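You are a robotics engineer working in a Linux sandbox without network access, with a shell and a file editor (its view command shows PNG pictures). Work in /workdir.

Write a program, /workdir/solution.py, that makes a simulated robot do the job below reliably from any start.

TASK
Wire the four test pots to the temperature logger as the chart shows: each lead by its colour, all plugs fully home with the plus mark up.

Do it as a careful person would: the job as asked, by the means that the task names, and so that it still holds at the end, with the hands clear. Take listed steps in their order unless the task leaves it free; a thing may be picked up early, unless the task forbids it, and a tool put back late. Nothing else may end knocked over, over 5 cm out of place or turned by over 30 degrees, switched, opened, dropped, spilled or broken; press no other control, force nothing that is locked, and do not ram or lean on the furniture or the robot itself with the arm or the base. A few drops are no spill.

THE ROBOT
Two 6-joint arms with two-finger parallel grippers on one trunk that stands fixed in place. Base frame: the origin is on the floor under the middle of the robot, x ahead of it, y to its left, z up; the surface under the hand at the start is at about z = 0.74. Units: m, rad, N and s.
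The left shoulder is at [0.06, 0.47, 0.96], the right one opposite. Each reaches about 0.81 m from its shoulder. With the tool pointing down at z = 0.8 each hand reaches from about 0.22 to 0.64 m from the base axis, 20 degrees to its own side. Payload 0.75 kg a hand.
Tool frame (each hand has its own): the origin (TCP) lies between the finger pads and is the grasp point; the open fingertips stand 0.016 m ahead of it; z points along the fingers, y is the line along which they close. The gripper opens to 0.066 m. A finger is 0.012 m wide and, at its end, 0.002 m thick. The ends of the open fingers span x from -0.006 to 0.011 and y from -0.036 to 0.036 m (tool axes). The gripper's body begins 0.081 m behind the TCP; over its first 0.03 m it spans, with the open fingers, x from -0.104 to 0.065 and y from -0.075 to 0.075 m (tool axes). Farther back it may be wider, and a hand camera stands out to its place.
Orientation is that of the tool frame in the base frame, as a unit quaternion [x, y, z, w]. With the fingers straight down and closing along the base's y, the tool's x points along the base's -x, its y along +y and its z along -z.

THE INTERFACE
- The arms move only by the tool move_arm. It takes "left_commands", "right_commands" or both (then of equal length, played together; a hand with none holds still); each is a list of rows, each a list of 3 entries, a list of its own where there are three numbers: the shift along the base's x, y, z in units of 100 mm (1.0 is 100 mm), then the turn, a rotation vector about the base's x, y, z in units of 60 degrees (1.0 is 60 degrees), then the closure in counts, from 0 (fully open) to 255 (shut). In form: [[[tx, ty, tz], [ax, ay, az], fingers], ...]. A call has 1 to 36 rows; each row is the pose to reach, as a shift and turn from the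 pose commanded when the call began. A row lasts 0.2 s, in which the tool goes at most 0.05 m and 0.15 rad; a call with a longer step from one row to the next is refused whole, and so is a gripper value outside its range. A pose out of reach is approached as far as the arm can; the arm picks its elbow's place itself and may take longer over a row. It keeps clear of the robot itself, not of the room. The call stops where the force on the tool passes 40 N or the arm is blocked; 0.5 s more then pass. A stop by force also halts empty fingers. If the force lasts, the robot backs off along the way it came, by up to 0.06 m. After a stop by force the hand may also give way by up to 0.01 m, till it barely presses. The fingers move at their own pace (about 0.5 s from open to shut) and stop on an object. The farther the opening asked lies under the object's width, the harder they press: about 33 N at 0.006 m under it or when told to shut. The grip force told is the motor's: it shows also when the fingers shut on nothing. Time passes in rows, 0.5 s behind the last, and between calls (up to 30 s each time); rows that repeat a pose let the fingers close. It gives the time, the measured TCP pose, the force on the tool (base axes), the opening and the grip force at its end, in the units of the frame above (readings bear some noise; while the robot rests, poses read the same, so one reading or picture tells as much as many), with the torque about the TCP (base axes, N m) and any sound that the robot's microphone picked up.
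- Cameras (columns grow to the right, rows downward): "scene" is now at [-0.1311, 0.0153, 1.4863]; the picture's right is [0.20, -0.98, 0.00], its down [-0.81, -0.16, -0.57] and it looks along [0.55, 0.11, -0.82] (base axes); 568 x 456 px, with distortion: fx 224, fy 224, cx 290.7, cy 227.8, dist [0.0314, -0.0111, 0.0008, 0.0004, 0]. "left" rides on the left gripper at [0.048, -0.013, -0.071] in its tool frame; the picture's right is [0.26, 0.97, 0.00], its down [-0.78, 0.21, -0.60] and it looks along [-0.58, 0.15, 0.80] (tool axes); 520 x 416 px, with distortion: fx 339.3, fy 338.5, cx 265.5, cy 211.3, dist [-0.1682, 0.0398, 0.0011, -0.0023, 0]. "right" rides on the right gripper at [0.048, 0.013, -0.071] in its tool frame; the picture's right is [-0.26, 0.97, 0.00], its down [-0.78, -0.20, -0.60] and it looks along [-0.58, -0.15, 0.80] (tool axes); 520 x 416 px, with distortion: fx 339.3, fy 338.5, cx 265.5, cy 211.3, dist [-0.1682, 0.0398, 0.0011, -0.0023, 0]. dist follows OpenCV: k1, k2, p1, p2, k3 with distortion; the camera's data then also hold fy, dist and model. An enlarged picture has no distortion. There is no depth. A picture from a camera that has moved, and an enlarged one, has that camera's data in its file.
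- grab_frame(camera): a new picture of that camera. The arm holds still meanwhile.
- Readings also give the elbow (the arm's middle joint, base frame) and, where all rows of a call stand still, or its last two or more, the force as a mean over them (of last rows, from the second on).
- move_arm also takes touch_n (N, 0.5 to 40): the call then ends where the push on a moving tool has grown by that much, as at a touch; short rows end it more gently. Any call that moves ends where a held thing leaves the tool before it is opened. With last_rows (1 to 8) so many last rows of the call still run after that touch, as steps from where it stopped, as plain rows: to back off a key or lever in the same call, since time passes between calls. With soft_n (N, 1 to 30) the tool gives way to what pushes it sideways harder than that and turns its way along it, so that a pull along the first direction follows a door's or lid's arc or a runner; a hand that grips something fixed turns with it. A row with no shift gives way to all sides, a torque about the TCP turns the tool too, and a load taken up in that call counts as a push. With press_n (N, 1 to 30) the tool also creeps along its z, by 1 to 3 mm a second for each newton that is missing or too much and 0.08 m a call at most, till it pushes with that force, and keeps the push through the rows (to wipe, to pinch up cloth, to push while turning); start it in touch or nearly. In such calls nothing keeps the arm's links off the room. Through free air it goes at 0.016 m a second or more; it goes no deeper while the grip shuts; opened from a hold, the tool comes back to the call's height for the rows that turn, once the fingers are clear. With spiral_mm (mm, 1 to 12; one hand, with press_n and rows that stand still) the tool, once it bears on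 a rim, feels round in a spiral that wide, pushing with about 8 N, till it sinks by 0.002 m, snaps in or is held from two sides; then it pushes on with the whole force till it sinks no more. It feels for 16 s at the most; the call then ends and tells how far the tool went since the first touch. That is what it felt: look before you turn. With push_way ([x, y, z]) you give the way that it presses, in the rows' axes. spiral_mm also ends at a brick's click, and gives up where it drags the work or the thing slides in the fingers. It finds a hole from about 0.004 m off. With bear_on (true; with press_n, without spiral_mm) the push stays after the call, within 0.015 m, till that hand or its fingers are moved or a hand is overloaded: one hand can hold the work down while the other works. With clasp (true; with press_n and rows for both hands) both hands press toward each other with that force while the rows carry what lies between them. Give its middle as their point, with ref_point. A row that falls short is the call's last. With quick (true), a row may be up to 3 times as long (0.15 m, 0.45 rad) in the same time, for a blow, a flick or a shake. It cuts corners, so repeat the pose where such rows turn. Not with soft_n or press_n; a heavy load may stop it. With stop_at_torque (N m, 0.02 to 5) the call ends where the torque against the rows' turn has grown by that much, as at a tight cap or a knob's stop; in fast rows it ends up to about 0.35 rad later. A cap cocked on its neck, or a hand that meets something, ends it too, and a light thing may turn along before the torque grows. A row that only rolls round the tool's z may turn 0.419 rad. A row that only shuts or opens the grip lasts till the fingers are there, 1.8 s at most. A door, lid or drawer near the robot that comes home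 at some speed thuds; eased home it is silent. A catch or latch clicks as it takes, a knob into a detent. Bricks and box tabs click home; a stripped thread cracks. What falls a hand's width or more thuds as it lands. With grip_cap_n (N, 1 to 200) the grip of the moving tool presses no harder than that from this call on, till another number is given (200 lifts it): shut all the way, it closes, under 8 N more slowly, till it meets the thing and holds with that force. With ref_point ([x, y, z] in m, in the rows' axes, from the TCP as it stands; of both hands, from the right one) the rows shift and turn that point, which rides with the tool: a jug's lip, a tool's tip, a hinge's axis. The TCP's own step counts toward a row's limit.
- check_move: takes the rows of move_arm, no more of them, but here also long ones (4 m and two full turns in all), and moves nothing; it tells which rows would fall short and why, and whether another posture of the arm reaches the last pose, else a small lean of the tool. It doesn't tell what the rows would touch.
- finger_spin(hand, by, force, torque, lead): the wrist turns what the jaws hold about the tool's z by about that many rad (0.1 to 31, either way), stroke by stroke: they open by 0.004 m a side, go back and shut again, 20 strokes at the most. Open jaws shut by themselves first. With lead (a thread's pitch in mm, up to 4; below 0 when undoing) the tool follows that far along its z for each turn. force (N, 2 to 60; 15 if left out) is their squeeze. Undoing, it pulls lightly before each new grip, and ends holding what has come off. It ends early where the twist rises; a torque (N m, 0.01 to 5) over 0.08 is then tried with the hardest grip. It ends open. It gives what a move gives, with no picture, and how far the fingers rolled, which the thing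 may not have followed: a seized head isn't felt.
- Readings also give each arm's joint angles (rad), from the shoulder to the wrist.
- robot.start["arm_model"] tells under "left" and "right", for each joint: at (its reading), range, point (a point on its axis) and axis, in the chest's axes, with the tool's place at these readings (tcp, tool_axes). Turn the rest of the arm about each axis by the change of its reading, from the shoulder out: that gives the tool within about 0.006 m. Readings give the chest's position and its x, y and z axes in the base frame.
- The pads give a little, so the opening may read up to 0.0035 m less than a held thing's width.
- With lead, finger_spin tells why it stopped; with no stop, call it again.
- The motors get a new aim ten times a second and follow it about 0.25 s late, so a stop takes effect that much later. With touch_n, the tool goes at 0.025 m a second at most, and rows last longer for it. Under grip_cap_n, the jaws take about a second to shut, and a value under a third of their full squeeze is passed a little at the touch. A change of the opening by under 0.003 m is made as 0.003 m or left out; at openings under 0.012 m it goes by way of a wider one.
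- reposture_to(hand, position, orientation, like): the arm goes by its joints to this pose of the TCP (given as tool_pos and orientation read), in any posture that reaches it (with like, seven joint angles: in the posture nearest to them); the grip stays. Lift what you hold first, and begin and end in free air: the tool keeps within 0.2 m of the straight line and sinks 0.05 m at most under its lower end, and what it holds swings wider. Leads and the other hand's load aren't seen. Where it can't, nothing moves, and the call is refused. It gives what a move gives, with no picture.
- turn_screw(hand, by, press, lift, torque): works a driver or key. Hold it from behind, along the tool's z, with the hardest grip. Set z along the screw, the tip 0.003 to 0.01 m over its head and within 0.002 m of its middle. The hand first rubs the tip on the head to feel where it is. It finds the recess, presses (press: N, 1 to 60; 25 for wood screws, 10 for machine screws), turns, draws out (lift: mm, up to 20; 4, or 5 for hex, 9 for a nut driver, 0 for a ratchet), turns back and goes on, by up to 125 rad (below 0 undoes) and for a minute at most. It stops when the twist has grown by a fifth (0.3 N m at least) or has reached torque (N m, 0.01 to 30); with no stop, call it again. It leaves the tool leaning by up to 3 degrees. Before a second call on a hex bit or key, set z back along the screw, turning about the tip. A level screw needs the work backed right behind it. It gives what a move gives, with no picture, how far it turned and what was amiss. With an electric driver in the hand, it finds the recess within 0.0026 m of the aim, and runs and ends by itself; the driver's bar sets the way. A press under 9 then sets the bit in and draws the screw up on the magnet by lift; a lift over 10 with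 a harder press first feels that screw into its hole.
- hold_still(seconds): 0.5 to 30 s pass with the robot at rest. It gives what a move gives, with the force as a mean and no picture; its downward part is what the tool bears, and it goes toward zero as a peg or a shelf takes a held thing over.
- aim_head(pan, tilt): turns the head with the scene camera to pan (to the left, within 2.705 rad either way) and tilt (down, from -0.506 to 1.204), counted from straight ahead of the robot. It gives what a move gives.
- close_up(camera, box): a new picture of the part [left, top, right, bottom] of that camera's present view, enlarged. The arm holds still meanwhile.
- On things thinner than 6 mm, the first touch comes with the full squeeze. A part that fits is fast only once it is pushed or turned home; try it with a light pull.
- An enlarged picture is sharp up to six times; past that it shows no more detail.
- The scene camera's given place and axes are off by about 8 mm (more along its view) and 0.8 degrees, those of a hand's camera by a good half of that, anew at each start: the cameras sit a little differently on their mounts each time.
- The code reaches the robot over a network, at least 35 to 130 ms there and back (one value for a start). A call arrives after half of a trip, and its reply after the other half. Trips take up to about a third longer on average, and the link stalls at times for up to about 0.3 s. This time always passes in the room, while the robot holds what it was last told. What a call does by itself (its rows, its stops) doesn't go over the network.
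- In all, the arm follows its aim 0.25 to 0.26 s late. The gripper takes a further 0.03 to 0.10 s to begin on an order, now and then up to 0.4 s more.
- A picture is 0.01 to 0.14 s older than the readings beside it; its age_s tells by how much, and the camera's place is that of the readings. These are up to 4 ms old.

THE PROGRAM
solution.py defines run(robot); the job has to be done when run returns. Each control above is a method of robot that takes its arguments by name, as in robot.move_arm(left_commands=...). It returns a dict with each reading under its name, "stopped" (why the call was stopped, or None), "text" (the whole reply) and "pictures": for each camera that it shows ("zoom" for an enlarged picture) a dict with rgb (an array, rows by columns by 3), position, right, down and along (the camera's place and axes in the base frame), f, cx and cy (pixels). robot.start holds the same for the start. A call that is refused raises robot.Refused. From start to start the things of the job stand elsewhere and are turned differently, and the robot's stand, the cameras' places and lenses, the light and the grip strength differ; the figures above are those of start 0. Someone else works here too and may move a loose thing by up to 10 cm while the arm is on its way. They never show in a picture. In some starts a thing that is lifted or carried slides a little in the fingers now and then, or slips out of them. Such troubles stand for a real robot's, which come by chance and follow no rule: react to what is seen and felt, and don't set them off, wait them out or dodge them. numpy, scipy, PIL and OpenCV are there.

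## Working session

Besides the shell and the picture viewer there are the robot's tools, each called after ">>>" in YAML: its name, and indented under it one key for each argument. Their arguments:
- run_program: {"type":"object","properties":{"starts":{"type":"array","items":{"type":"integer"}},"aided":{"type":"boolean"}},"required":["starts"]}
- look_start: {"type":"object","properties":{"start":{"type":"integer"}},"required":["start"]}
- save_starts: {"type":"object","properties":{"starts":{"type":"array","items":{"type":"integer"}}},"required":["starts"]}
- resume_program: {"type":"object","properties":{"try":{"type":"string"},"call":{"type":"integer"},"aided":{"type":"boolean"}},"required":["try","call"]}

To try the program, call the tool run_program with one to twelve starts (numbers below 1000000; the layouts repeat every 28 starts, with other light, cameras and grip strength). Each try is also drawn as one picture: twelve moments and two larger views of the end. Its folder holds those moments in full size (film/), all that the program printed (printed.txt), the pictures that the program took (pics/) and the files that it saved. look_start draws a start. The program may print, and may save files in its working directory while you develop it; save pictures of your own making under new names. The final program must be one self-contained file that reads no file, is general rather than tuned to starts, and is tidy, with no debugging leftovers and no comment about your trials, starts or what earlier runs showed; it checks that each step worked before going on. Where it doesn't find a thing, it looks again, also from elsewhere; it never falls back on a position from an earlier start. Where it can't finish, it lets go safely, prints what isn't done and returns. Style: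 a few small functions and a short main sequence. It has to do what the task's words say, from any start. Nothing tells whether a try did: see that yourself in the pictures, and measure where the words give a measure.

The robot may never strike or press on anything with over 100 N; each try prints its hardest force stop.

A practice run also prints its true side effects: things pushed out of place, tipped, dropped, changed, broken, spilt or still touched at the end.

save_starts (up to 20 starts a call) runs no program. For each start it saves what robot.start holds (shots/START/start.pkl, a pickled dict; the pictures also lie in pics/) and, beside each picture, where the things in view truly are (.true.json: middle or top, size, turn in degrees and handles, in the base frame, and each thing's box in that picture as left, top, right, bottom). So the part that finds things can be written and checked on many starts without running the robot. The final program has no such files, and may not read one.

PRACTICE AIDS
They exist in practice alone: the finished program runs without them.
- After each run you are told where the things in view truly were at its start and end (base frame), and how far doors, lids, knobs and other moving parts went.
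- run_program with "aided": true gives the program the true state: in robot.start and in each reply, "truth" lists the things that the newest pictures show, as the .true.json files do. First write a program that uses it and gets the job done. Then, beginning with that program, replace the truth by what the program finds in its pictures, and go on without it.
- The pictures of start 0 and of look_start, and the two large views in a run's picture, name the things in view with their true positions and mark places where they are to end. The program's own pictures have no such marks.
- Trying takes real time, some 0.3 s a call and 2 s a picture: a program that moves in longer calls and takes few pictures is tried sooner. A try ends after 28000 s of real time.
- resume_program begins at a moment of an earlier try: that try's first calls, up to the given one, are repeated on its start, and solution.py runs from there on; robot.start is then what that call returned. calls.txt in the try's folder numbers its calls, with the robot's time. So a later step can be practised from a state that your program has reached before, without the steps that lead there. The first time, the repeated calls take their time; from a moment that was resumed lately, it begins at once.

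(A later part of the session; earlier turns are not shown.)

View /workdir/v/a.png

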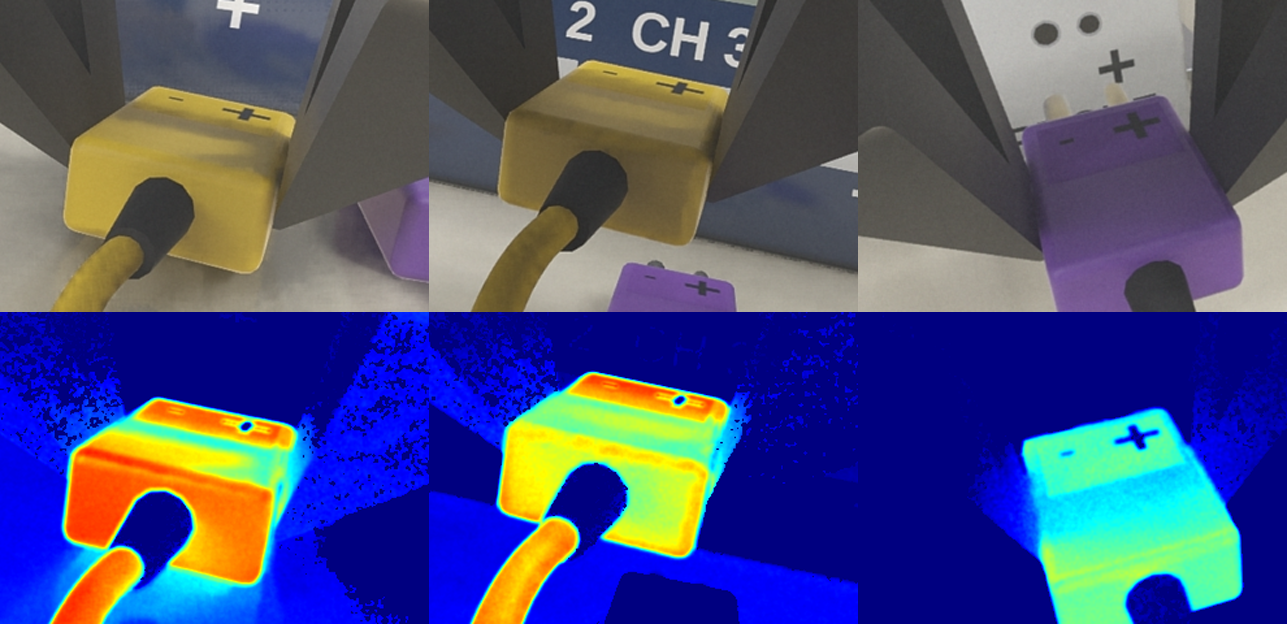

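```bash
cd /workdir; ls; wc -l *.py; cat core.py
```

```text
__pycache__
ba.py
ba2.py
col.py
core.py
dbg.py
dev.py
kin.py
meas.py
mont.py
pfit.py
pics
rec.py
runs
shots
solution.py
start0
t1.py
t2.py
t3.py
t4.py
t5.py
t6.py
t7.py
t8.py
tips.py
v
   46 ba.py
   18 ba2.py
   18 col.py
  661 core.py
   66 dbg.py
   32 dev.py
   25 kin.py
   17 meas.py
   20 mont.py
   66 pfit.py
   37 rec.py
   21 solution.py
   30 t1.py
   22 t2.py
   17 t3.py
   15 t4.py
   18 t5.py
   42 t6.py
   12 t7.py
    9 t8.py
   17 tips.py
 1209 total
"""Wires the four test pots to the temperature logger as the chart shows.

Plug and socket frames: x is the way of insertion, y left, z up; the origin lies
between the pins (holes) on the mating face, so both frames coincide when a plug is home.
"""
import itertools

import cv2
import numpy as np
from numpy.linalg import inv, norm
from scipy import ndimage
from scipy.optimize import least_squares

MM = 0.001
DEG = np.pi / 180
TABLE = 0.74

# Plugs: body size, marks on the top face; per colour its hue, hue range and least saturation.
BODY = np.array([34.3, 25.2, 12.7]) * MM
PIN = 14.5 * MM
PLUS, MINUS = np.array([[-8.7, -5.25, 6.35], [-8.5, 5.95, 6.35]]) * MM
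COLOURS = {"orange": (22, 12, 0.45), "yellow": (49, 12, 0.40),
           "green": (131, 35, 0.20), "purple": (275, 28, 0.18)}

# Sockets: place along the row, and printed marks as (y, z, area, dark) in mm.
SOCKET_HEIGHT = 40 * MM
ROW = {"pot 1": 0.310, "pot 2": 0.195, "CH 1": 0.075, "CH 2": 0.025,
       "CH 3": -0.025, "CH 4": -0.075, "pot 3": -0.195, "pot 4": -0.310}
HOLES = [(5.5, 0, 28, 1), (-5.5, 0, 21, 1)]
CHANNEL_MARKS = HOLES + [(-9.55, -14.9, 34, 0), (14.0, 21.75, 57, 0), (1.05, 21.8, 68, 0)]
POT_MARKS = HOLES + [(-10.55, -13.45, 34, 1), (17.95, -27.3, 27, 1), (9.55, -27.7, 32, 1),
                     (0.35, -28.0, 31, 1), (-8.3, -28.05, 35, 1), (-16.05, -28.0, 27, 1)]

# Hand (tool frame): the fingertip's lowest corner, one finger's wedge, the edges of the body.
FINGERTIP = np.array([0.0105, 0, 0.016])
FINGER = np.array([(x, y, 0.016) for x in (-0.006, 0.011) for y in (0, 0.003)]
                  + [(x, y, -0.02) for x in (-0.012, 0.017) for y in (0, 0.015)])
HAND = np.array(list(itertools.product((-0.104, -0.05, 0, 0.065), (-0.075, 0, 0.075), (-0.081, -0.111))))
FULL_GAP, NARROW_GAP = 0.066, 0.035
TILTS = np.arange(25, 46, 5) * DEG

# Arm: lengths of upper arm, forearm and hand; per joint half the dead band of its friction (rad) and its stiffness.
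UPPER_ARM, FOREARM, WRIST = 0.306, 0.300, 0.200
PLAY = np.array([3, 18, 9, 3.5, 3.5, 3.5]) * 1e-3
STIFFNESS = np.array([120, 280, 340, 60, 180, 60])


class Setback(Exception):
    """A step did not work out; it may be tried again."""


# ---------------------------------------------------------------- geometry

def frame(shift=(0, 0, 0), turn=(0, 0, 0)):
    pose = np.eye(4)
    pose[:3, :3] = cv2.Rodrigues(np.array(turn, float))[0]
    pose[:3, 3] = shift
    return pose


def apply(pose, points):
    return np.asarray(points, float) @ pose[:3, :3].T + pose[:3, 3]


def offset(start, end):
    """Shift and turn (base axes) that lead from one pose to another."""
    turn = end[:3, :3] @ start[:3, :3].T
    axis = np.array([turn[2, 1] - turn[1, 2], turn[0, 2] - turn[2, 0], turn[1, 0] - turn[0, 1]]) / 2
    angle = np.arctan2(norm(axis), (np.trace(turn) - 1) / 2)
    return np.r_[end[:3, 3] - start[:3, 3], axis * angle / max(norm(axis), 1e-12)]


def yaw(pose):
    return np.arctan2(pose[1, 0], pose[0, 0])


def raised(pose, height):
    return frame((0, 0, height)) @ pose


def from_axes(x, y, z, origin):
    pose = frame(origin)
    u, _, v = np.linalg.svd(np.column_stack([x, y, z]))
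    pose[:3, :3] = u @ v
    return pose


def refine(guess, misfit, doubt, start=None):
    """The pose near `guess` with the least misfit; `doubt` is the guess's error in mm and degrees."""
    unit = np.repeat(doubt, 6 // len(doubt)) * np.repeat([MM, DEG], 3)

    def pose(step):
        return guess @ frame(*np.split(step * unit, 2))

    def residuals(step):
        errors = misfit(pose(step))
        return np.r_[np.sign(errors) * np.sqrt(4 * np.log1p(errors ** 2 / 4)), step]

    first = np.zeros(6) if start is None else offset(np.eye(4), inv(guess) @ start) / unit
    return pose(least_squares(lambda shifted: residuals(shifted - 1), first + 1, max_nfev=30, ftol=1e-4).x - 1)


# ---------------------------------------------------------------- pictures

class View:
    """A picture with its camera's lens and pose."""

    def __init__(self, picture, pose=None):
        self.rgb = np.ascontiguousarray(picture["rgb"], np.uint8)
        self.focal = np.array([picture["f"], picture.get("fy", picture["f"])])
        self.centre = np.array([picture["cx"], picture["cy"]])
        self.dist = np.array(picture.get("dist", np.zeros(5)), float)
        self.clear = np.ones(self.rgb.shape[:2], np.uint8)
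        self.pose = from_axes(*(picture[key] for key in ("right", "down", "along", "position"))) if pose is None else pose

    def project(self, points):
        local = apply(inv(self.pose), points)
        depth = np.maximum(local[..., 2], MM)
        x, y = np.clip(local[..., 0] / depth, -1.5, 1.5), np.clip(local[..., 1] / depth, -1.5, 1.5)
        k1, k2, p1, p2, k3 = self.dist
        r = x * x + y * y
        gain = 1 + r * (k1 + r * (k2 + r * k3))
        bent = [x * gain + 2 * p1 * x * y + p2 * (r + 2 * x * x),
                y * gain + 2 * p2 * x * y + p1 * (r + 2 * y * y)]
        return np.stack(bent, -1) * self.focal + self.centre

    def at_height(self, point, height):
        """Slides a point along its line of sight to this height."""
        ray = point - self.pose[:3, 3]
        return point + ray * (height - point[2]) / ray[2]

    def sample(self, points, picture=None):
        """What the picture shows at a grid of points; zero outside it."""
        pixels = self.project(points).astype(np.float32)
        return cv2.remap(self.rgb if picture is None else picture, pixels[..., 0], pixels[..., 1], cv2.INTER_LINEAR)

    def cover(self, corners):
        """Notes that a convex thing in the foreground hides a part of the picture."""
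        cv2.fillConvexPoly(self.clear, cv2.convexHull(np.round(self.project(corners)).astype(np.int32)), 0)


class Camera:
    def __init__(self, robot, name):
        self.robot, self.name = robot, name
        self.lens = robot.start["pictures"][name]

    def look(self):
        self.lens = self.robot.grab_frame(camera=self.name)["pictures"][self.name]
        return View(self.lens)

    def zoom(self, point, times, pose=None):
        """An enlarged picture around a point; `pose` is the camera's, if it has moved."""
        whole = View(self.lens, pose)
        size = np.array(whole.rgb.shape[1::-1])
        corner = np.clip(whole.project(point) - size / times / 2, 0, size - size / times)
        box = [int(v) for v in np.r_[corner, corner + size / times]]
        return View(self.robot.close_up(camera=self.name, box=box)["pictures"]["zoom"])


def face_grid(pose, ys, zs, step):
    """Points on a pose's y-z plane, laid out as one sees it from the front (ranges in mm)."""
    y, z = np.meshgrid(np.arange(ys[1], ys[0], -step), np.arange(zs[1], zs[0], -step))
    return apply(pose, np.stack([0 * y, y, z], -1) * MM)


def disc(size):
    return cv2.getStructuringElement(cv2.MORPH_ELLIPSE, (int(size) | 1,) * 2)


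def blobs(mask):
    """Label picture, then centre (column, row), area and size of each connected patch."""
    _, labels, stats, centres = cv2.connectedComponentsWithStats(mask.astype(np.uint8))
    return labels, centres[1:], stats[1:, 4], stats[1:, 2:4]


def hsv_of(rgb):
    return cv2.cvtColor(cv2.GaussianBlur(rgb.astype(np.float32) / 255, (0, 0), 0.8), cv2.COLOR_RGB2HSV)


def tinted(hsv, hue, spread, saturation):
    return (abs(hsv[..., 0] - hue) < spread) & (hsv[..., 1] > saturation) & (hsv[..., 2] > 0.15)


# ---------------------------------------------------------------- sockets

def marks_of(socket):
    """The marks on the face that bears this socket, its own holes first."""
    if socket.startswith("pot"):
        return np.array(POT_MARKS)
    channels = sorted((ROW[name] - ROW[socket] for name in ROW if name.startswith("CH")), key=abs)
    return np.vstack([np.array(CHANNEL_MARKS) + [y / MM, 0, 0, 0] for y in channels])


def marks_seen(view, face, width, height, step=0.25):
    """Small dark and bright patches on a face, as rows of (y, z, area, dark) in mm."""
    grid = face_grid(face, (-width, width), (-height, height), step)
    red = cv2.GaussianBlur(view.sample(grid)[..., 0].astype(np.float32), (0, 0), 1)
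    hidden = view.sample(grid, view.clear) == 0
    wide, narrow = (np.ones((int(size / step) | 1,) * 2, np.uint8) for size in (10, 6))
    ground, ink = cv2.morphologyEx(red, cv2.MORPH_OPEN, narrow), cv2.dilate(red, narrow)
    masks = [(2 * red > ground + ink) & (ink > 1.5 * ground), red < 0.66 * cv2.morphologyEx(red, cv2.MORPH_CLOSE, wide)]
    found = []
    for dark, mask in enumerate(masks):
        _, centres, areas, sizes = blobs(mask | hidden)
        found += [(*([width, height] - centre * step), area * step ** 2, dark)
                  for centre, area, size in zip(centres, areas, sizes)
                  if area * step ** 2 > 8 and size.max() * step < 16 and size.max() < 1.9 * size.min()]
    return np.array(found).reshape(-1, 4)


def match(model, seen, reach):
    """Pairs of model marks and seen marks of the same kind and size within `reach` mm."""
    apart = norm(model[:, None, :2] - seen[None, :, :2], axis=2)
    alike = (model[:, None, 3] == seen[None, :, 3]) & (abs(np.log(seen[None, :, 2] / model[:, None, 2])) < 0.45)
    apart = np.where(alike, apart, np.inf)
    good = apart.min(1, initial=np.inf) < reach
    return np.flatnonzero(good), apart[good].argmin(1) if good.any() else []


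def spot_holes(view, guess, model, reach):
    """Moves the guess onto the pair of holes around which most marks fit."""
    seen = marks_seen(view, guess, reach + abs(model[:, 0]).max() + 15, reach + 40)
    options = []
    for left, right in itertools.permutations(seen[seen[:, 3] == 1], 2):
        span, middle = left[:2] - right[:2], (left[:2] + right[:2]) / 2
        if 9 < span[0] < 13.5 and abs(span[1]) < 1.6 and left[2] > right[2] and norm(middle) < reach:
            turn = np.array([[span[0], span[1]], [-span[1], span[0]]]) / 11
            placed = np.c_[model[:, :2] @ turn + middle, model[:, 2] * np.linalg.det(turn), model[:, 3]]
            fits = match(placed, seen, 2.5 + 0.06 * norm(model[:, :2], axis=1))[0]
            if 0 in fits and 1 in fits:
                options.append((norm(middle) / 10 - len(fits), middle, span))
    if not options:
        raise Setback("the socket's holes are not in view")
    _, middle, span = min(options, key=lambda option: option[0])
    pose = guess @ frame((0, *middle * MM), (np.arctan2(span[1], span[0]), 0, 0))
    pose[:3, 3] += (pose[:3, 3] - view.pose[:3, 3]) * (11 / norm(span) - 1)
    return pose


def find_socket(view, guess, socket, reach, doubt):
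    """The socket's pose, and how many marks bear it out."""
    model = marks_of(socket)
    pose = spot_holes(view, guess, model, reach) if reach else guess
    pixel = view.focal[0] * MM / norm(pose[:3, 3] - view.pose[:3, 3])
    for slack in (0.06, 0.02, 0):
        seen = marks_seen(view, pose, abs(model[:, 0]).max() + 20, 45)
        known, found = match(model, seen, 1.0 + slack * (30 + norm(model[:, :2], axis=1)))
        if len(known) < 2:
            raise Setback("the socket's marks don't fit")
        points = np.c_[np.zeros(len(known)), model[known, :2]] * MM
        pixels = view.project(apply(pose, np.c_[np.zeros(len(known)), seen[found, :2]] * MM))
        noise = np.hypot(0.2, 0.06 * pixel)
        pose = refine(guess, lambda p: (view.project(apply(p, points)) - pixels).ravel() / noise, doubt, pose)
    return pose, len(known)


# ---------------------------------------------------------------- plugs

def rounded_body(radius=1.9 * MM):
    ways = np.array([way for way in itertools.product((0, 0.5, 1), repeat=3) if max(way) == 1])
    corner = BODY / 2 - radius + radius * ways / norm(ways, axis=1)[:, None]
    return np.vstack([corner * signs for signs in itertools.product((1, -1), repeat=3)]) - [BODY[0] / 2, 0, 0]


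SHELL = rounded_body()
MIDDLE = np.array([-BODY[0] / 2, 0, 0])


def outside(corners, pixels):
    """How far each pixel lies outside the convex outline of the corners."""
    hull = corners[cv2.convexHull(corners.astype(np.float32), returnPoints=False)[:, 0]]
    edges = np.roll(hull, -1, 0) - hull
    normals = np.c_[edges[:, 1], -edges[:, 0]] / np.maximum(norm(edges, axis=1), 1e-9)[:, None]
    return (pixels @ normals.T - (hull * normals).sum(1)).max(1)


def table_grid(xs, ys, step):
    """Points at the height of a lying plug's middle; rows run along x, columns along y."""
    x, y = np.meshgrid(np.arange(*xs, step), np.arange(*ys, step), indexing="ij")
    return np.stack([x, y, np.full_like(x, TABLE + BODY[2] / 2)], -1)


def spot_plugs(rgb, grid, colour):
    """Rough poses of the plugs of one colour on a map of the table, the clearest first."""
    hsv = hsv_of(rgb)
    tint = tinted(hsv, *COLOURS[colour]).astype(np.float32)
    dark = ((hsv[..., 2] < 0.45 * np.percentile(hsv[..., 2], 75)) * (1 - tint)).astype(np.float32)
    step = norm(grid[0, 1] - grid[0, 0]) / MM
    u, v = np.mgrid[-int(30 / step):int(30 / step) + 1, -int(30 / step):int(30 / step) + 1] * step
    headings, scores = np.arange(0, 360, 10) * DEG, []
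    for heading in headings:
        x, y = u * np.cos(heading) + v * np.sin(heading), abs(v * np.cos(heading) - u * np.sin(heading))
        body, boot = (abs(x) < 18) & (y < 12.5), (abs(x + 24) < 4) & (y < 3)
        rim = (abs(x) < 25) & (y < 19) & ~body
        scores.append(cv2.filter2D(tint, -1, body / body.sum() - 0.5 * rim / rim.sum())
                      + cv2.filter2D(dark, -1, 0.3 * boot / boot.sum()))
    best, found = np.max(scores, 0), []
    while best.max() > 0.6:
        at = np.unravel_index(best.argmax(), best.shape)
        heading = headings[np.argmax([score[at] for score in scores])]
        found.append(frame(grid[at], (0, 0, heading)) @ frame(-MIDDLE))
        best[norm(grid - grid[at], axis=2) < 0.023] = 0
    return found


def fit_plug(view, guess, colour, doubt):
    """The plug's pose from its outline and marks, and whether its plus mark is seen."""
    pixel = view.focal[0] * MM / norm(apply(guess, MIDDLE) - view.pose[:3, 3])
    hsv = hsv_of(view.rgb)
    filled = ndimage.binary_fill_holes(tinted(hsv, *COLOURS[colour]))
    ink = hsv[..., 2] < 0.8 * cv2.morphologyEx(hsv[..., 2], cv2.MORPH_CLOSE, disc(3 * pixel + 2))
    _, spots, areas, _ = blobs(filled & ink)
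    spots = spots[(areas > 7 * pixel ** 2) & (areas < 50 * pixel ** 2)]
    outline = np.argwhere(filled & ~ndimage.binary_erosion(filled, border_value=1))[:, ::-1].astype(float)
    noise, pose = np.hypot(0.5, 0.08 * pixel), guess
< truncated lines 366-420 >
...        link = link @ frame(point - apply(turn, point)) @ turn
        pose = link @ self.tool @ self.lean
        return pose, np.vstack([np.cross(axes, pose[:3, 3] - np.array(points)).T, np.transpose(axes)])

    def solve(self, target, joints, count=6):
        """Joint angles for a pose; with count 3, for its position alone and with the wrist as it is."""
        joints = joints.copy()
        for _ in range(40):
            pose, jacobian = self.forward(joints)
            error, jacobian = offset(pose, target)[:count], jacobian[:count, :count]
            step = np.linalg.solve(jacobian.T @ jacobian + 1e-4 * np.eye(count), jacobian.T @ error)
            joints[:count] += step / max(1, abs(step).max() / 0.4)
            joints[2] = max(joints[2], 0.3)
            if norm(error) < 2e-5:
                break
        return joints

    def posture(self, target, near=None):
        """Joint angles for a pose, with the wrist bent the way that keeps the forearm nearly unrolled."""
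        near = self.joints if near is None else near
        joints = self.solve(target, near)
        options = [joints, np.r_[joints[:3], joints[3] + np.pi, -joints[4], joints[5] + np.pi]]
        for option in options:
            option[3:] = (option[3:] + np.pi) % (2 * np.pi) - np.pi
        return min(options, key=lambda q: abs(q[3]) + 0.3 * abs(q - near).sum() + 9 * (abs(q[5]) > 2.9))

    def strain(self, pose):
        """How awkward a pose is: a stretched elbow and a straight wrist both spoil fine moves."""
        wrist = apply(pose, (0, 0, -WRIST)) - self.points[1]
        reach = norm(wrist)
        if reach > 0.597:
            return np.inf
        along = (reach ** 2 + UPPER_ARM ** 2 - FOREARM ** 2) / (2 * reach)
        up = np.cross(wrist, np.cross((0, 0, 1), wrist))
        elbow = wrist * along / reach + up / norm(up) * np.sqrt(UPPER_ARM ** 2 - along ** 2)
        bend = norm(np.cross((wrist - elbow) / FOREARM, pose[:3, 2]))
        return (max(reach - 0.54, 0) / 0.02) ** 2 + (max(0.3 - bend, 0) / 0.1) ** 2

    def send(self, aims, **options):
        """Commands a row of postures."""
        start = self.forward(self.aim)[0]
        steps = [offset(start, self.forward(aim)[0]) for aim in aims]
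        rows = [[list(step[:3] * 10), list(step[3:] / (60 * DEG)), self.grip] for step in steps]
        self.take(self.robot.move_arm(**{self.side + "_commands": rows}, **options))
        self.aim = self.joints if self.stopped else aims[-1]
        if self.stopped:
            raise Setback(f"the {self.side} arm was stopped: {self.stopped}")

    def move(self, *targets, pace=0.02, free=True):
        """Goes straight through the poses, each joint commanded ahead by its dead band."""
        begin, here, aims = self.joints, self.joints, [self.aim]
        for target in targets:
            first, last = here, self.posture(target, here)
            start = self.forward(first)[0]
            way = offset(start, self.forward(last)[0])
            count = int(max(norm(way[:3]) / pace, norm(way[3:]) / 0.08, abs(last - first).max() / 0.15)) + 1
            for share in np.r_[1:count, count - 0.4, count - 0.1, count] / count:
                joints = self.solve(frame(start[:3, 3] + share * way[:3]), first + share * (last - first), 3)
                moving = abs(joints - here) > 0.3e-3
                aims.append(np.where(moving, joints + np.sign(joints - here) * PLAY, aims[-1] + joints - here))
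                here = joints
        for at in range(1, len(aims), 36):
            self.send(aims[at:at + 36])
        if free:
            lead = aims[-1] - here
            slid = (self.joints - begin) * np.sign(lead) > 2e-3 if len(aims) < 8 else abs(lead) > 0.9 * PLAY
            self.aim = np.where(slid, self.joints + lead, self.aim)

    def push(self, force, point):
        """Bears on a point with a further force."""
        wrench = np.r_[force, np.cross(point - self.pose[:3, 3], force)]
        self.send([self.aim + self.forward(self.joints)[1].T @ wrench / STIFFNESS * share for share in (0.5, 1, 1, 1)])

    def open_to(self, gap):
        self.grip = int(round(255 * (1 - gap / FULL_GAP)))
        self.send([self.aim])

    def zoom(self, point, times):
        view = self.camera.zoom(point, times, self.pose @ self.mount)
        self.pose = view.pose @ inv(self.given_mount) @ self.lean
        self.joints = self.solve(self.pose, self.joints)
        view.pose = self.pose @ self.mount
        for side in (1, -1):
            view.cover(apply(self.pose, (FINGER + [0, self.gap / 2, 0]) * [1, side, 1]))
        return view

    def level(self, seen, true):
        """Learns how the hand truly leans from a thing whose true axes are known; gives that thing's place."""
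        in_tool = inv(self.pose) @ seen
        change = np.eye(4)
        change[:3, :3] = self.pose[:3, :3].T @ true[:3, :3] @ in_tool[:3, :3].T
        self.lean, self.pose = self.lean @ change, self.pose @ change
        return self.pose @ in_tool

    def park(self):
        """Goes out of the head camera's way, high beside the bench."""
        self.move(frame((0.30, 0.54 * np.sign(self.points[1, 1]), 1.0), (0, np.pi, 0)), pace=0.03)

    def calibrate(self):
        """Finds where the hand camera truly sits, from the corners of the open fingertips."""
        views = [View(self.camera.lens), self.camera.look()]
        x, y = np.meshgrid(np.arange(-25, 28, 0.1), np.arange(12, 62, 0.1), indexing="ij")
        sums, pulls = np.zeros((3, 3)), np.zeros(3)
        for side in (1, -1):
            grid = np.stack([x * MM, side * y * MM, np.full_like(x, FINGERTIP[2])], -1)
            shade = np.max([view.sample(apply(view.pose @ inv(self.mount), grid)).max(2) for view in views], 0)
            finger, ground = np.percentile(shade, [10, 80])
            dark = cv2.morphologyEx((shade < 0.6 * finger + 0.4 * ground).astype(np.uint8), cv2.MORPH_OPEN, disc(5))
            labels, _, areas, _ = blobs(dark)
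            corner = np.argmax(np.where(labels == 1 + areas.argmax(), 0.83 * x - 0.56 * y, -np.inf))
            ray = grid.reshape(-1, 3)[corner] - self.mount[:3, 3]
            across = np.eye(3) - np.outer(ray, ray) / (ray @ ray)
            sums, pulls = sums + across, pulls + across @ (FINGERTIP + [0, side * FULL_GAP / 2, 0])
        self.mount = frame(np.linalg.solve(sums, pulls) - self.mount[:3, 3]) @ self.mount


# ---------------------------------------------------------------- the bench

def blue_row(view):
    """Roughly where the logger's front is: the place at which the blue of logger and pots fits best."""
    x, y = np.meshgrid(np.arange(0.3, 0.8, 0.005), np.arange(-0.35, 0.35, 0.005))
    places = np.stack([x, y, np.full_like(x, TABLE)], -1)

    def blue(*spots):
        rgb = np.array([view.sample(places + spot) for spot in itertools.product(*spots)]) / view.rgb.mean((0, 1))
        return np.clip((rgb[..., 2] - rgb[..., 0]) / (rgb.sum(-1) + 1e-3), 0, 0.06).mean(0)

    logger = np.linspace(-0.1, 0.1, 11)
    pots = [ROW[name] + side for name in ROW if name.startswith("pot") for side in (-0.03, 0, 0.03)]
    score = (blue([0], logger, [0.005, 0.015, 0.05, 0.09]) + blue([0.01, 0.07], logger, [0.098])
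             + blue([0.04], pots, [0.07, 0.08]) - blue([-0.012, -0.03], logger, [0])
             - blue([0], [-0.125, 0.125], [0.01, 0.03, 0.05]))
    return frame(places.reshape(-1, 3)[score.argmax()] + [0, 0, SOCKET_HEIGHT])


def find_row(eye):
    """The pose of the row of sockets, in the middle of the logger's front."""
    guess = blue_row(eye.look())
    view = eye.zoom(guess[:3, 3], 6)
    pose, count = find_socket(view, guess @ frame((0, ROW["CH 2"], 0)), "CH 2", 45, (40, 3))
    if count < 14:
        raise Setback("the logger's front is not in view")
    left, right = (view.at_height(apply(pose, (0, y - ROW["CH 2"], 0)), TABLE + SOCKET_HEIGHT) for y in (0.1, -0.1))
    return frame((left + right) / 2, (0, 0, np.arctan2(right[0] - left[0], left[1] - right[1])))


class Bench:
    """The sockets, and the plugs as the head camera last showed them."""

    def __init__(self, robot):
        robot.aim_head(pan=0.05, tilt=0.75)
        self.eye = Camera(robot, "scene")
        self.row = find_row(self.eye)
        self.sockets = {name: self.row @ frame((0, y, 0)) for name, y in ROW.items()}
        self.grid = table_grid((0.18, self.row[0, 3] - 0.006), (-0.55, 0.65), 2 * MM)

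    def survey(self):
        self.tiles = [self.eye.zoom((self.row[0, 3] - 0.13, y, TABLE), 4.5) for y in (0.38, 0.05, -0.28)]
        self.map = np.max([tile.sample(self.grid) for tile in self.tiles], 0)

    def tile(self, pose):
        return min(self.tiles, key=lambda view: norm(view.project(pose[:3, 3]) / view.rgb.shape[1::-1] - 0.5))

    def loose(self, colour):
        """The plugs of this colour that lie on the table, from left to right."""
        return sorted(spot_plugs(self.map, self.grid, colour)[:2], key=lambda plug: -plug[1, 3])

    def holds(self, name, colour):
        """Whether a plug of this colour sits in the socket."""
        x, y = np.meshgrid(np.arange(-28, -4), np.arange(-9, 10))
        top = apply(self.sockets[name], np.stack([x * MM, y * MM, np.full(x.shape, BODY[2] / 2)], -1))
        return tinted(hsv_of(self.tile(self.sockets[name]).sample(top)), *COLOURS[colour]).mean() > 0.6

    def clashes(self, tool):
        """Whether the hand's body would meet logger, pots or the robot's own platform."""
        points = apply(tool, HAND)
        x, y, z = apply(inv(self.row), points).T
        row = (abs(y) < 0.38) & ((x > -0.005) & (z < 0.07) | (x > 0.025) & (abs(y) > 0.13) & (z < 0.118))
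        return (row | (points[:, 0] < 0.175) & (points[:, 2] < TABLE + 0.105)).any()

    def clutter(self, plug, colour):
        """The share of the table under a plug and the fingers beside it that other leads cover."""
        x, y, _ = apply(inv(plug), self.grid).T
        patch = hsv_of(self.map).transpose(1, 0, 2)[(abs(x + 0.02) < 0.045) & (abs(y) < 0.03)]
        return sum(tinted(patch, *COLOURS[other]).mean() * (0.5 if other == colour else 1) for other in COLOURS)


# ---------------------------------------------------------------- handling

def get_bearings(arm, bench):
    """Looks at the whole logger with the hand camera, to relate this arm to the head camera."""
    side = np.sign(arm.points[1, 1])
    arm.move(bench.row @ frame((-0.11, 0.045 * side, 0.09), (0, np.pi - 45 * DEG, 0)), pace=0.03)
    socket = bench.sockets["CH 2"]
    seen, count = find_socket(arm.zoom(socket[:3, 3], 1), socket, "CH 2", 55, (20, 4))
    if count < 16:
        raise Setback(f"the {arm.side} hand camera doesn't show the logger")
    arm.shift = arm.level(seen, socket) @ inv(socket)


def sight_plug(arm, guess, colour):
    """The pose of a plug that lies under the hand."""
    x, y, _ = middle = apply(guess, MIDDLE)
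    view = arm.zoom(middle, 1.4)
    grid = table_grid((x - 0.06, x + 0.06), (y - 0.06, y + 0.06), 1.5 * MM) + [0, 0, middle[2] - TABLE - BODY[2] / 2]
    near = [plug for plug in spot_plugs(view.sample(grid), grid, colour)
            if norm(apply(plug, MIDDLE) - middle) < 0.02 and plug[:3, 0] @ guess[:3, 0] > 0.9]
    if not near:
        raise Setback(f"the {colour} plug is not where it was")
    seen, plus = fit_plug(view, near[0], colour, (8, 8, 5, 2, 2, 6))
    return arm.level(seen, frame(turn=(0, 0, yaw(seen))))


def sight_held(arm, held, colour):
    """The held plug's pose in the tool frame, and the picture that shows it."""
    view = arm.zoom(apply(arm.pose @ held, (0.004, 0, 0.004)), 1.6)
    plug, plus = fit_plug(view, arm.pose @ held, colour, (3, 1, 2, 1, 5, 1))
    view.cover(apply(plug, np.vstack([SHELL, [(PIN, y, 2.5 * MM) for y in (-0.008, 0.008)]])))
    return inv(arm.pose) @ plug, view


def pick(arm, plug, colour, tilt):
    """Takes a lying plug by its sides; gives its pose in the tool frame."""
    hold = grasp(tilt)
    arm.move(raised(plug, 0.055) @ hold, pace=0.03)
    for height in (0.03, 0.015):
        plug = sight_plug(arm, plug, colour)
        arm.move(raised(plug, height) @ hold)
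    arm.open_to(NARROW_GAP)
    plug = sight_plug(arm, plug, colour)
    arm.move(raised(plug, 0.008) @ hold, plug @ hold, free=False)
    arm.open_to(0)
    if abs(arm.gap - BODY[1] + MM) > 1.5 * MM:
        raise Setback(f"the fingers did not close on the {colour} plug's sides")
    return sight_held(arm, inv(arm.pose) @ plug, colour)[0]


def carry(arm, held, goal, row):
    """Brings the held plug to a pose, low over the table and behind the plugs that are already in."""
    start = arm.pose @ held
    start = row @ frame((min(0, -0.075 - (inv(row) @ start)[0, 3]), 0, 0)) @ inv(row) @ start
    lift, over = (raised(pose, row[2, 3] + 0.012 - pose[2, 3]) for pose in (start, goal))
    arm.move(*(pose @ inv(held) for pose in (raised(start, 0.018), lift, over, goal)))


def line_up(arm, held, colour, name, socket):
    """Steers the pins into the holes, looking again at each step."""
    for stand, reach, doubt in ((0.06, 20, (8, 2.5)), (0.04, 0, (2, 0.3)), (0.028, 0, (1.5, 0.1)), (0.02, 0, (1, 0.1)), (0.016, 0, (1, 0.1))):
        held, view = sight_held(arm, held, colour)
        try:
            socket = arm.level(find_socket(view, socket, name, reach, doubt)[0], socket)
        except Setback:
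            if reach:
                raise
        arm.move(socket @ frame((-stand, 0, 0)) @ inv(held), pace=0.005)
    arm.move(socket @ frame((-0.008, 0, 0)) @ inv(held), pace=0.002, free=False)
    return held, socket


def press_home(arm, held, socket):
    """Pushes straight on, easing any sideways force, until the plug snaps in."""
    way = socket[:3, 0]
    for _ in range(30):
        force = -arm.force
        arm.push(0.6 * (way * min(force @ way + 7, 35) - force), (arm.pose @ held)[:3, 3])
        if "snap" in arm.heard:
            return
    raise Setback("the plug did not snap home")


def let_go(arm):
    """Takes all load off the hand, opens it and draws it up and back."""
    arm.send([arm.joints] * 2)
    arm.open_to(0.04)
    arm.move(frame((-0.005, 0, 0.025)) @ arm.pose, frame((-0.04, 0, 0.07)) @ arm.pose)
    arm.open_to(FULL_GAP)


def plug_in(arm, bench, plug, colour, tilt, name):
    socket = arm.shift @ bench.sockets[name]
    held = pick(arm, arm.shift @ plug, colour, tilt)
    carry(arm, held, socket @ frame((-0.095, 0, 0.004)), arm.shift @ bench.row)
    held, socket = line_up(arm, held, colour, name, socket)
    press_home(arm, held, socket)
    let_go(arm)


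def best_way(arms, bench, plug, goal):
    """The least strain with which a plug can be taken to a goal, and the arm and tilt for it."""
    ways = [(sum(arm.strain(arm.shift @ pose @ grasp(tilt)) for pose in (plug, goal)) + (tilt / DEG / 10 - 2.5) ** 2, arm, tilt)
            for tilt in TILTS if not any(bench.clashes(pose @ grasp(tilt)) for pose in (plug, goal)) for arm in arms]
    return min(ways, key=lambda way: way[0], default=(np.inf, None, None))
```

```bash
cd /workdir; cat solution.py; echo ------; cat dbg.py; echo ------; cat rec.py; echo -----; cat mont.py; echo ----; cat t7.py
```

```text
import sys; sys.path.insert(0,'/workdir')
import core, dbg
from rec import Rec
def run(robot):
    robot=Rec(robot); dbg.hook(robot); main(robot)
def main(robot):
    arms=[core.Arm(robot,s) for s in ('left','right')]
    for a in arms: a.park(); a.calibrate()
    bench=core.Bench(robot)
    for a in arms: core.get_bearings(a,bench); a.park()
    for colour,name,k in (('yellow','pot 1',0),('purple','pot 4',-1),('yellow','CH 3',0),('purple','CH 2',0)):
        bench.survey()
        plug=bench.loose(colour)[k]
        cost,arm,tilt=core.best_way(arms,bench,plug,bench.sockets[name])
        dbg.log(colour,name,cost)
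        if cost>99: continue
        try: core.plug_in(arm,bench,plug,colour,tilt,name)
        except core.Setback as e:
            print(e); core.let_go(arm)
        arm.park()
    bench.survey()
------
"""development only: overlays and printing"""
import core, cv2, numpy as np, os, sys
from core import *
np.set_printoptions(precision=1,suppress=True,linewidth=200)
def show(T): v=offset(np.eye(4),T); return f'{v[:3]*1000} {v[3:]/DEG}'
OUT='ov'; count=[0]; LOG=[None]; ROBOT=[None]
def log(*a):
    if LOG[0] is None: LOG[0]=open('log.txt','w')
    print(f'#{ROBOT[0].n}',*a,file=LOG[0],flush=True)
def save(im,tag):
    os.makedirs(OUT,exist_ok=True); count[0]+=1
    cv2.imwrite(f'{OUT}/{ROBOT[0].n:03d}{tag}.jpg',im[::-1,::-1,::-1] if im.shape[1]<=520 else im[...,::-1],[1,90])
def P(p): return tuple(int(round(v*16)) for v in p)
def draw_plug(im,view,pose,col=(255,0,0)):
    pts=view.project(apply(pose,SHELL)); h=cv2.convexHull(np.round(pts*16).astype(np.int32))
    cv2.polylines(im,[h],True,col,1,cv2.LINE_AA,4)
    for m in (PLUS,MINUS,(PIN,0.0055,0),(PIN,-0.0055,0)): cv2.circle(im,P(view.project(apply(pose,m))),32,col,1,cv2.LINE_AA,4)
state={}
def wrap(obj,name,after=None,before=None):
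    if not hasattr(obj,name): return
    f=getattr(obj,name)
    def g(*a,**k):
        if before: before(*a,**k)
        try: r=f(*a,**k)
        except Setback as e:
            log(name,'FAILED',e); raise
        if after: after(r,*a,**k)
        return r
    setattr(obj,name,g)
def hook(robot):
    ROBOT[0]=robot; LOG[0]=None
    if state.get('hooked'): return
    state['hooked']=True
    f0,s0=core.fit_plug,core.find_socket
    def fit_plug(view,guess,colour,*a,**k):
        im=view.rgb.copy(); hand=im.shape[1]<=520
        try: r=f0(view,guess,colour,*a,**k)
        except Setback:
            draw_plug(im,view,guess,(0,0,255)); save(im,'plugfail'); raise
        if hand: draw_plug(im,view,r[0]); save(im,'plug'); state['plug']=(view,r[0])
        if not r[1]: log('  no plus')
        return r
    def find_socket(view,guess,socket,*a,**k):
        im=view.rgb.copy(); im[view.clear==0,2]//=2
        def draw(p,col):
            for m in core.marks_of(socket): cv2.circle(im,P(view.project(apply(p,(0,m[0]*MM,m[1]*MM)))),32,col,1,cv2.LINE_AA,4)
        mine=state.get('plug',(None,))[0] is view
        try: r=s0(view,guess,socket,*a,**k)
        except Setback:
            if mine: log('   sock none','at',show(inv(guess)@state['plug'][1]))
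            draw(guess,(0,0,255)); save(im,'sockfail'); raise
        if im.shape[1]<=520: log('   sock',r[1],show(inv(guess)@r[0]),*(['at',show(inv(r[0])@state['plug'][1])] if mine else []))
        draw(r[0],(255,0,0)); save(im,'sock'); return r
    core.fit_plug=fit_plug; core.find_socket=find_socket
    wrap(core,'get_bearings',lambda r,arm,*a: log('bearings',arm.side,show(arm.shift),'lean',show(arm.lean)[11:],'mount',(arm.mount-arm.given_mount)[:3,3]*1000))
    wrap(core,'sight_plug',lambda r,arm,guess,*a: log('   plug',show(inv(guess)@r),'lean',show(arm.lean)[11:],'q',arm.joints[2:5].round(2).tolist()))
    def b(arm,plug,colour,tilt,*a): state['hold']=grasp(tilt); log('pick',arm.side,colour,round(tilt/DEG),plug[:2,3]*1000,round(yaw(plug)/DEG))
    wrap(core,'pick',lambda r,arm,*a: log('  held',show(state['hold']@r),'gap',arm.gap),b)
    def b(arm,held,colour,name,*a): log(' line_up',name,'q',arm.joints[2:5].round(2).tolist())
    def a_(r,arm,*a): state['hs']=r; log('  entered',show(inv(r[1])@arm.pose@r[0]),arm.force,'held',show(state['hold']@r[0]),'q',arm.joints[2:5].round(2).tolist())
    wrap(core,'line_up',a_,b)
    def a_(r,arm,*a):
        h,s=state['hs'][:2]; log('   push',show(inv(s)@arm.pose@h),arm.force,arm.heard)
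    wrap(core.Arm,'push',a_)
    wrap(core.Arm,'send')
    wrap(core,'press_home'); wrap(core,'sight_held')
------
"""development only: records every call and reply; replays them"""
import pickle, numpy as np, cv2, time
class Rec:
    def __init__(s,robot):
        s._r=robot; s.start=robot.start; s.Refused=robot.Refused; s.f=open('rec.pkl','wb'); s._dump(('start',{},robot.start)); s.n=0; s.truth=robot.start.get('truth')
    def _dump(s,e):
        r=dict(e[2]); r['pictures']={k:{**v,'rgb':cv2.imencode('.png',v['rgb'])[1]} for k,v in r.get('pictures',{}).items()}
        pickle.dump((e[0],e[1],r),s.f); s.f.flush()
    def __getattr__(s,name):
        def call(**kw):
            r=getattr(s._r,name)(**kw); s.n+=1; s.last=r
            if r.get('truth'): s.truth=r['truth']
            s._dump((name,kw,r)); return r
        return call
def load(run):
    out=[]
    with open(f'/workdir/runs/{run}/rec.pkl','rb') as f:
        while True:
            try: e=pickle.load(f)
            except EOFError: break
            for v in e[2]['pictures'].values(): v['rgb']=cv2.imdecode(v['rgb'],1)
            out.append(e)
    return out
class Replay:
    class Refused(Exception): pass
    def __init__(s,run):
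        s.log=load(run); s.start=s.log[0][2]; s.n=0; s.truth=s.start.get('truth')
    def __getattr__(s,name):
        def call(**kw):
            s.n+=1
            if s.n>=len(s.log): raise SystemExit('end of record')
            e=s.log[s.n]
            if e[0]!=name: raise SystemExit(f'diverged at {s.n}: {name} for {e[0]}')
            s.last=e[2]
            if e[2].get('truth'): s.truth=e[2]['truth']
            return e[2]
        return call
-----
import sys,cv2,numpy as np,os
def mont(files,out,cols=3,scale=1.0,rot=False):
    ims=[]
    for f in files:
        im=cv2.imread(f) if isinstance(f,str) else f
        if rot: im=im[::-1,::-1].copy()
        if scale!=1: im=cv2.resize(im,None,fx=scale,fy=scale,interpolation=cv2.INTER_AREA if scale<1 else cv2.INTER_CUBIC)
        if isinstance(f,str): cv2.putText(im,os.path.basename(f)[:-4],(3,14),0,0.5,(0,0,255),1)
        ims.append(im)
    h=max(i.shape[0] for i in ims); w=max(i.shape[1] for i in ims)
    rows=(len(ims)+cols-1)//cols
    M=np.zeros((rows*h,cols*w,3),np.uint8)
    for k,i in enumerate(ims):
        M[k//cols*h:k//cols*h+i.shape[0],k%cols*w:k%cols*w+i.shape[1]]=i
    cv2.imwrite(out,M)
if __name__=='__main__':
    a=sys.argv[1:]
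    rot='-r' in a
    if rot: a.remove('-r')
    mont(a[3:],a[0],int(a[1]),float(a[2]),rot)
----
import core,dbg,rec,sys,os,numpy as np
import solution
os.makedirs('/tmp/w',exist_ok=True); os.chdir('/tmp/w')
R=rec.Replay(sys.argv[1]); dbg.hook(R)
np.set_printoptions(formatter={'float':lambda v:'%6.1f'%v})
m0=core.Arm.move
def move(s,*T,**k):
    q0=s.joints.copy(); l0=s.aim-s.joints; goal=s.posture(T[-1]); m0(s,*T,**k)
    if np.linalg.norm(core.offset(s.forward(q0)[0],T[-1])[:3])<0.045:
        print(R.n,'lead0',l0[:3]*1000,'want',(goal-q0)*1000,'err',(s.joints-goal)*1000,'xyz',core.offset(T[-1],s.pose)[:3]*1000)
core.Arm.move=move
solution.main(R)
```

```bash
cd /workdir; sed -n 262,345p core.py
```

```text
    return np.vstack([corner * signs for signs in itertools.product((1, -1), repeat=3)]) - [BODY[0] / 2, 0, 0]


SHELL = rounded_body()
MIDDLE = np.array([-BODY[0] / 2, 0, 0])


def outside(corners, pixels):
    """How far each pixel lies outside the convex outline of the corners."""
    hull = corners[cv2.convexHull(corners.astype(np.float32), returnPoints=False)[:, 0]]
    edges = np.roll(hull, -1, 0) - hull
    normals = np.c_[edges[:, 1], -edges[:, 0]] / np.maximum(norm(edges, axis=1), 1e-9)[:, None]
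    return (pixels @ normals.T - (hull * normals).sum(1)).max(1)


def table_grid(xs, ys, step):
    """Points at the height of a lying plug's middle; rows run along x, columns along y."""
    x, y = np.meshgrid(np.arange(*xs, step), np.arange(*ys, step), indexing="ij")
    return np.stack([x, y, np.full_like(x, TABLE + BODY[2] / 2)], -1)


def spot_plugs(rgb, grid, colour):
    """Rough poses of the plugs of one colour on a map of the table, the clearest first."""
    hsv = hsv_of(rgb)
    tint = tinted(hsv, *COLOURS[colour]).astype(np.float32)
    dark = ((hsv[..., 2] < 0.45 * np.percentile(hsv[..., 2], 75)) * (1 - tint)).astype(np.float32)
    step = norm(grid[0, 1] - grid[0, 0]) / MM
    u, v = np.mgrid[-int(30 / step):int(30 / step) + 1, -int(30 / step):int(30 / step) + 1] * step
    headings, scores = np.arange(0, 360, 10) * DEG, []
    for heading in headings:
        x, y = u * np.cos(heading) + v * np.sin(heading), abs(v * np.cos(heading) - u * np.sin(heading))
        body, boot = (abs(x) < 18) & (y < 12.5), (abs(x + 24) < 4) & (y < 3)
        rim = (abs(x) < 25) & (y < 19) & ~body
        scores.append(cv2.filter2D(tint, -1, body / body.sum() - 0.5 * rim / rim.sum())
                      + cv2.filter2D(dark, -1, 0.3 * boot / boot.sum()))
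    best, found = np.max(scores, 0), []
    while best.max() > 0.6:
        at = np.unravel_index(best.argmax(), best.shape)
        heading = headings[np.argmax([score[at] for score in scores])]
        found.append(frame(grid[at], (0, 0, heading)) @ frame(-MIDDLE))
        best[norm(grid - grid[at], axis=2) < 0.023] = 0
    return found


def fit_plug(view, guess, colour, doubt):
    """The plug's pose from its outline and marks, and whether its plus mark is seen."""
    pixel = view.focal[0] * MM / norm(apply(guess, MIDDLE) - view.pose[:3, 3])
    hsv = hsv_of(view.rgb)
    filled = ndimage.binary_fill_holes(tinted(hsv, *COLOURS[colour]))
    ink = hsv[..., 2] < 0.8 * cv2.morphologyEx(hsv[..., 2], cv2.MORPH_CLOSE, disc(3 * pixel + 2))
    _, spots, areas, _ = blobs(filled & ink)
    spots = spots[(areas > 7 * pixel ** 2) & (areas < 50 * pixel ** 2)]
    outline = np.argwhere(filled & ~ndimage.binary_erosion(filled, border_value=1))[:, ::-1].astype(float)
    noise, pose = np.hypot(0.5, 0.08 * pixel), guess
    for reach in (6, 3, 1.5, 0.8):
        edge = outline[abs(outside(view.project(apply(pose, SHELL)), outline)) < reach * pixel + 1]
        if len(edge) < 35 * pixel:
            raise Setback(f"the {colour} plug's outline is unclear")
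        edge = edge[::len(edge) // 150 + 1]
        plus = spots[norm(spots - view.project(apply(pose, PLUS)), axis=1) < (2 + reach / 2) * pixel][:1]

        def misfit(pose):
            edges = (outside(view.project(apply(pose, SHELL)), edge) + 0.5) / (2 * reach * noise)
            return np.r_[edges, (plus - view.project(apply(pose, PLUS))).ravel() / (reach * noise)]

        pose = refine(guess, misfit, doubt, pose)
    return pose, len(plus) > 0


# ---------------------------------------------------------------- arms

def grasp(tilt):
    """The tool's pose in the frame of a plug that it holds by the sides, leaning forward by `tilt`."""
    return frame((-0.0205, 0, MM - BODY[2] / 2), (0, np.pi - tilt, 0)) @ frame(-FINGERTIP)


class Arm:
    """One arm and its camera. `aim` is the commanded posture; `lean` turns the tool as read into the true one."""

    def __init__(self, robot, side):
        self.robot, self.side = robot, side
        model = robot.start["arm_model"][side]
        chest = from_axes(*robot.start["chest axes"], robot.start["chest position"])
        self.zero, self.range, points, axes = (np.delete(model[key], 2, 0) for key in ("at", "range", "point", "axis"))
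```

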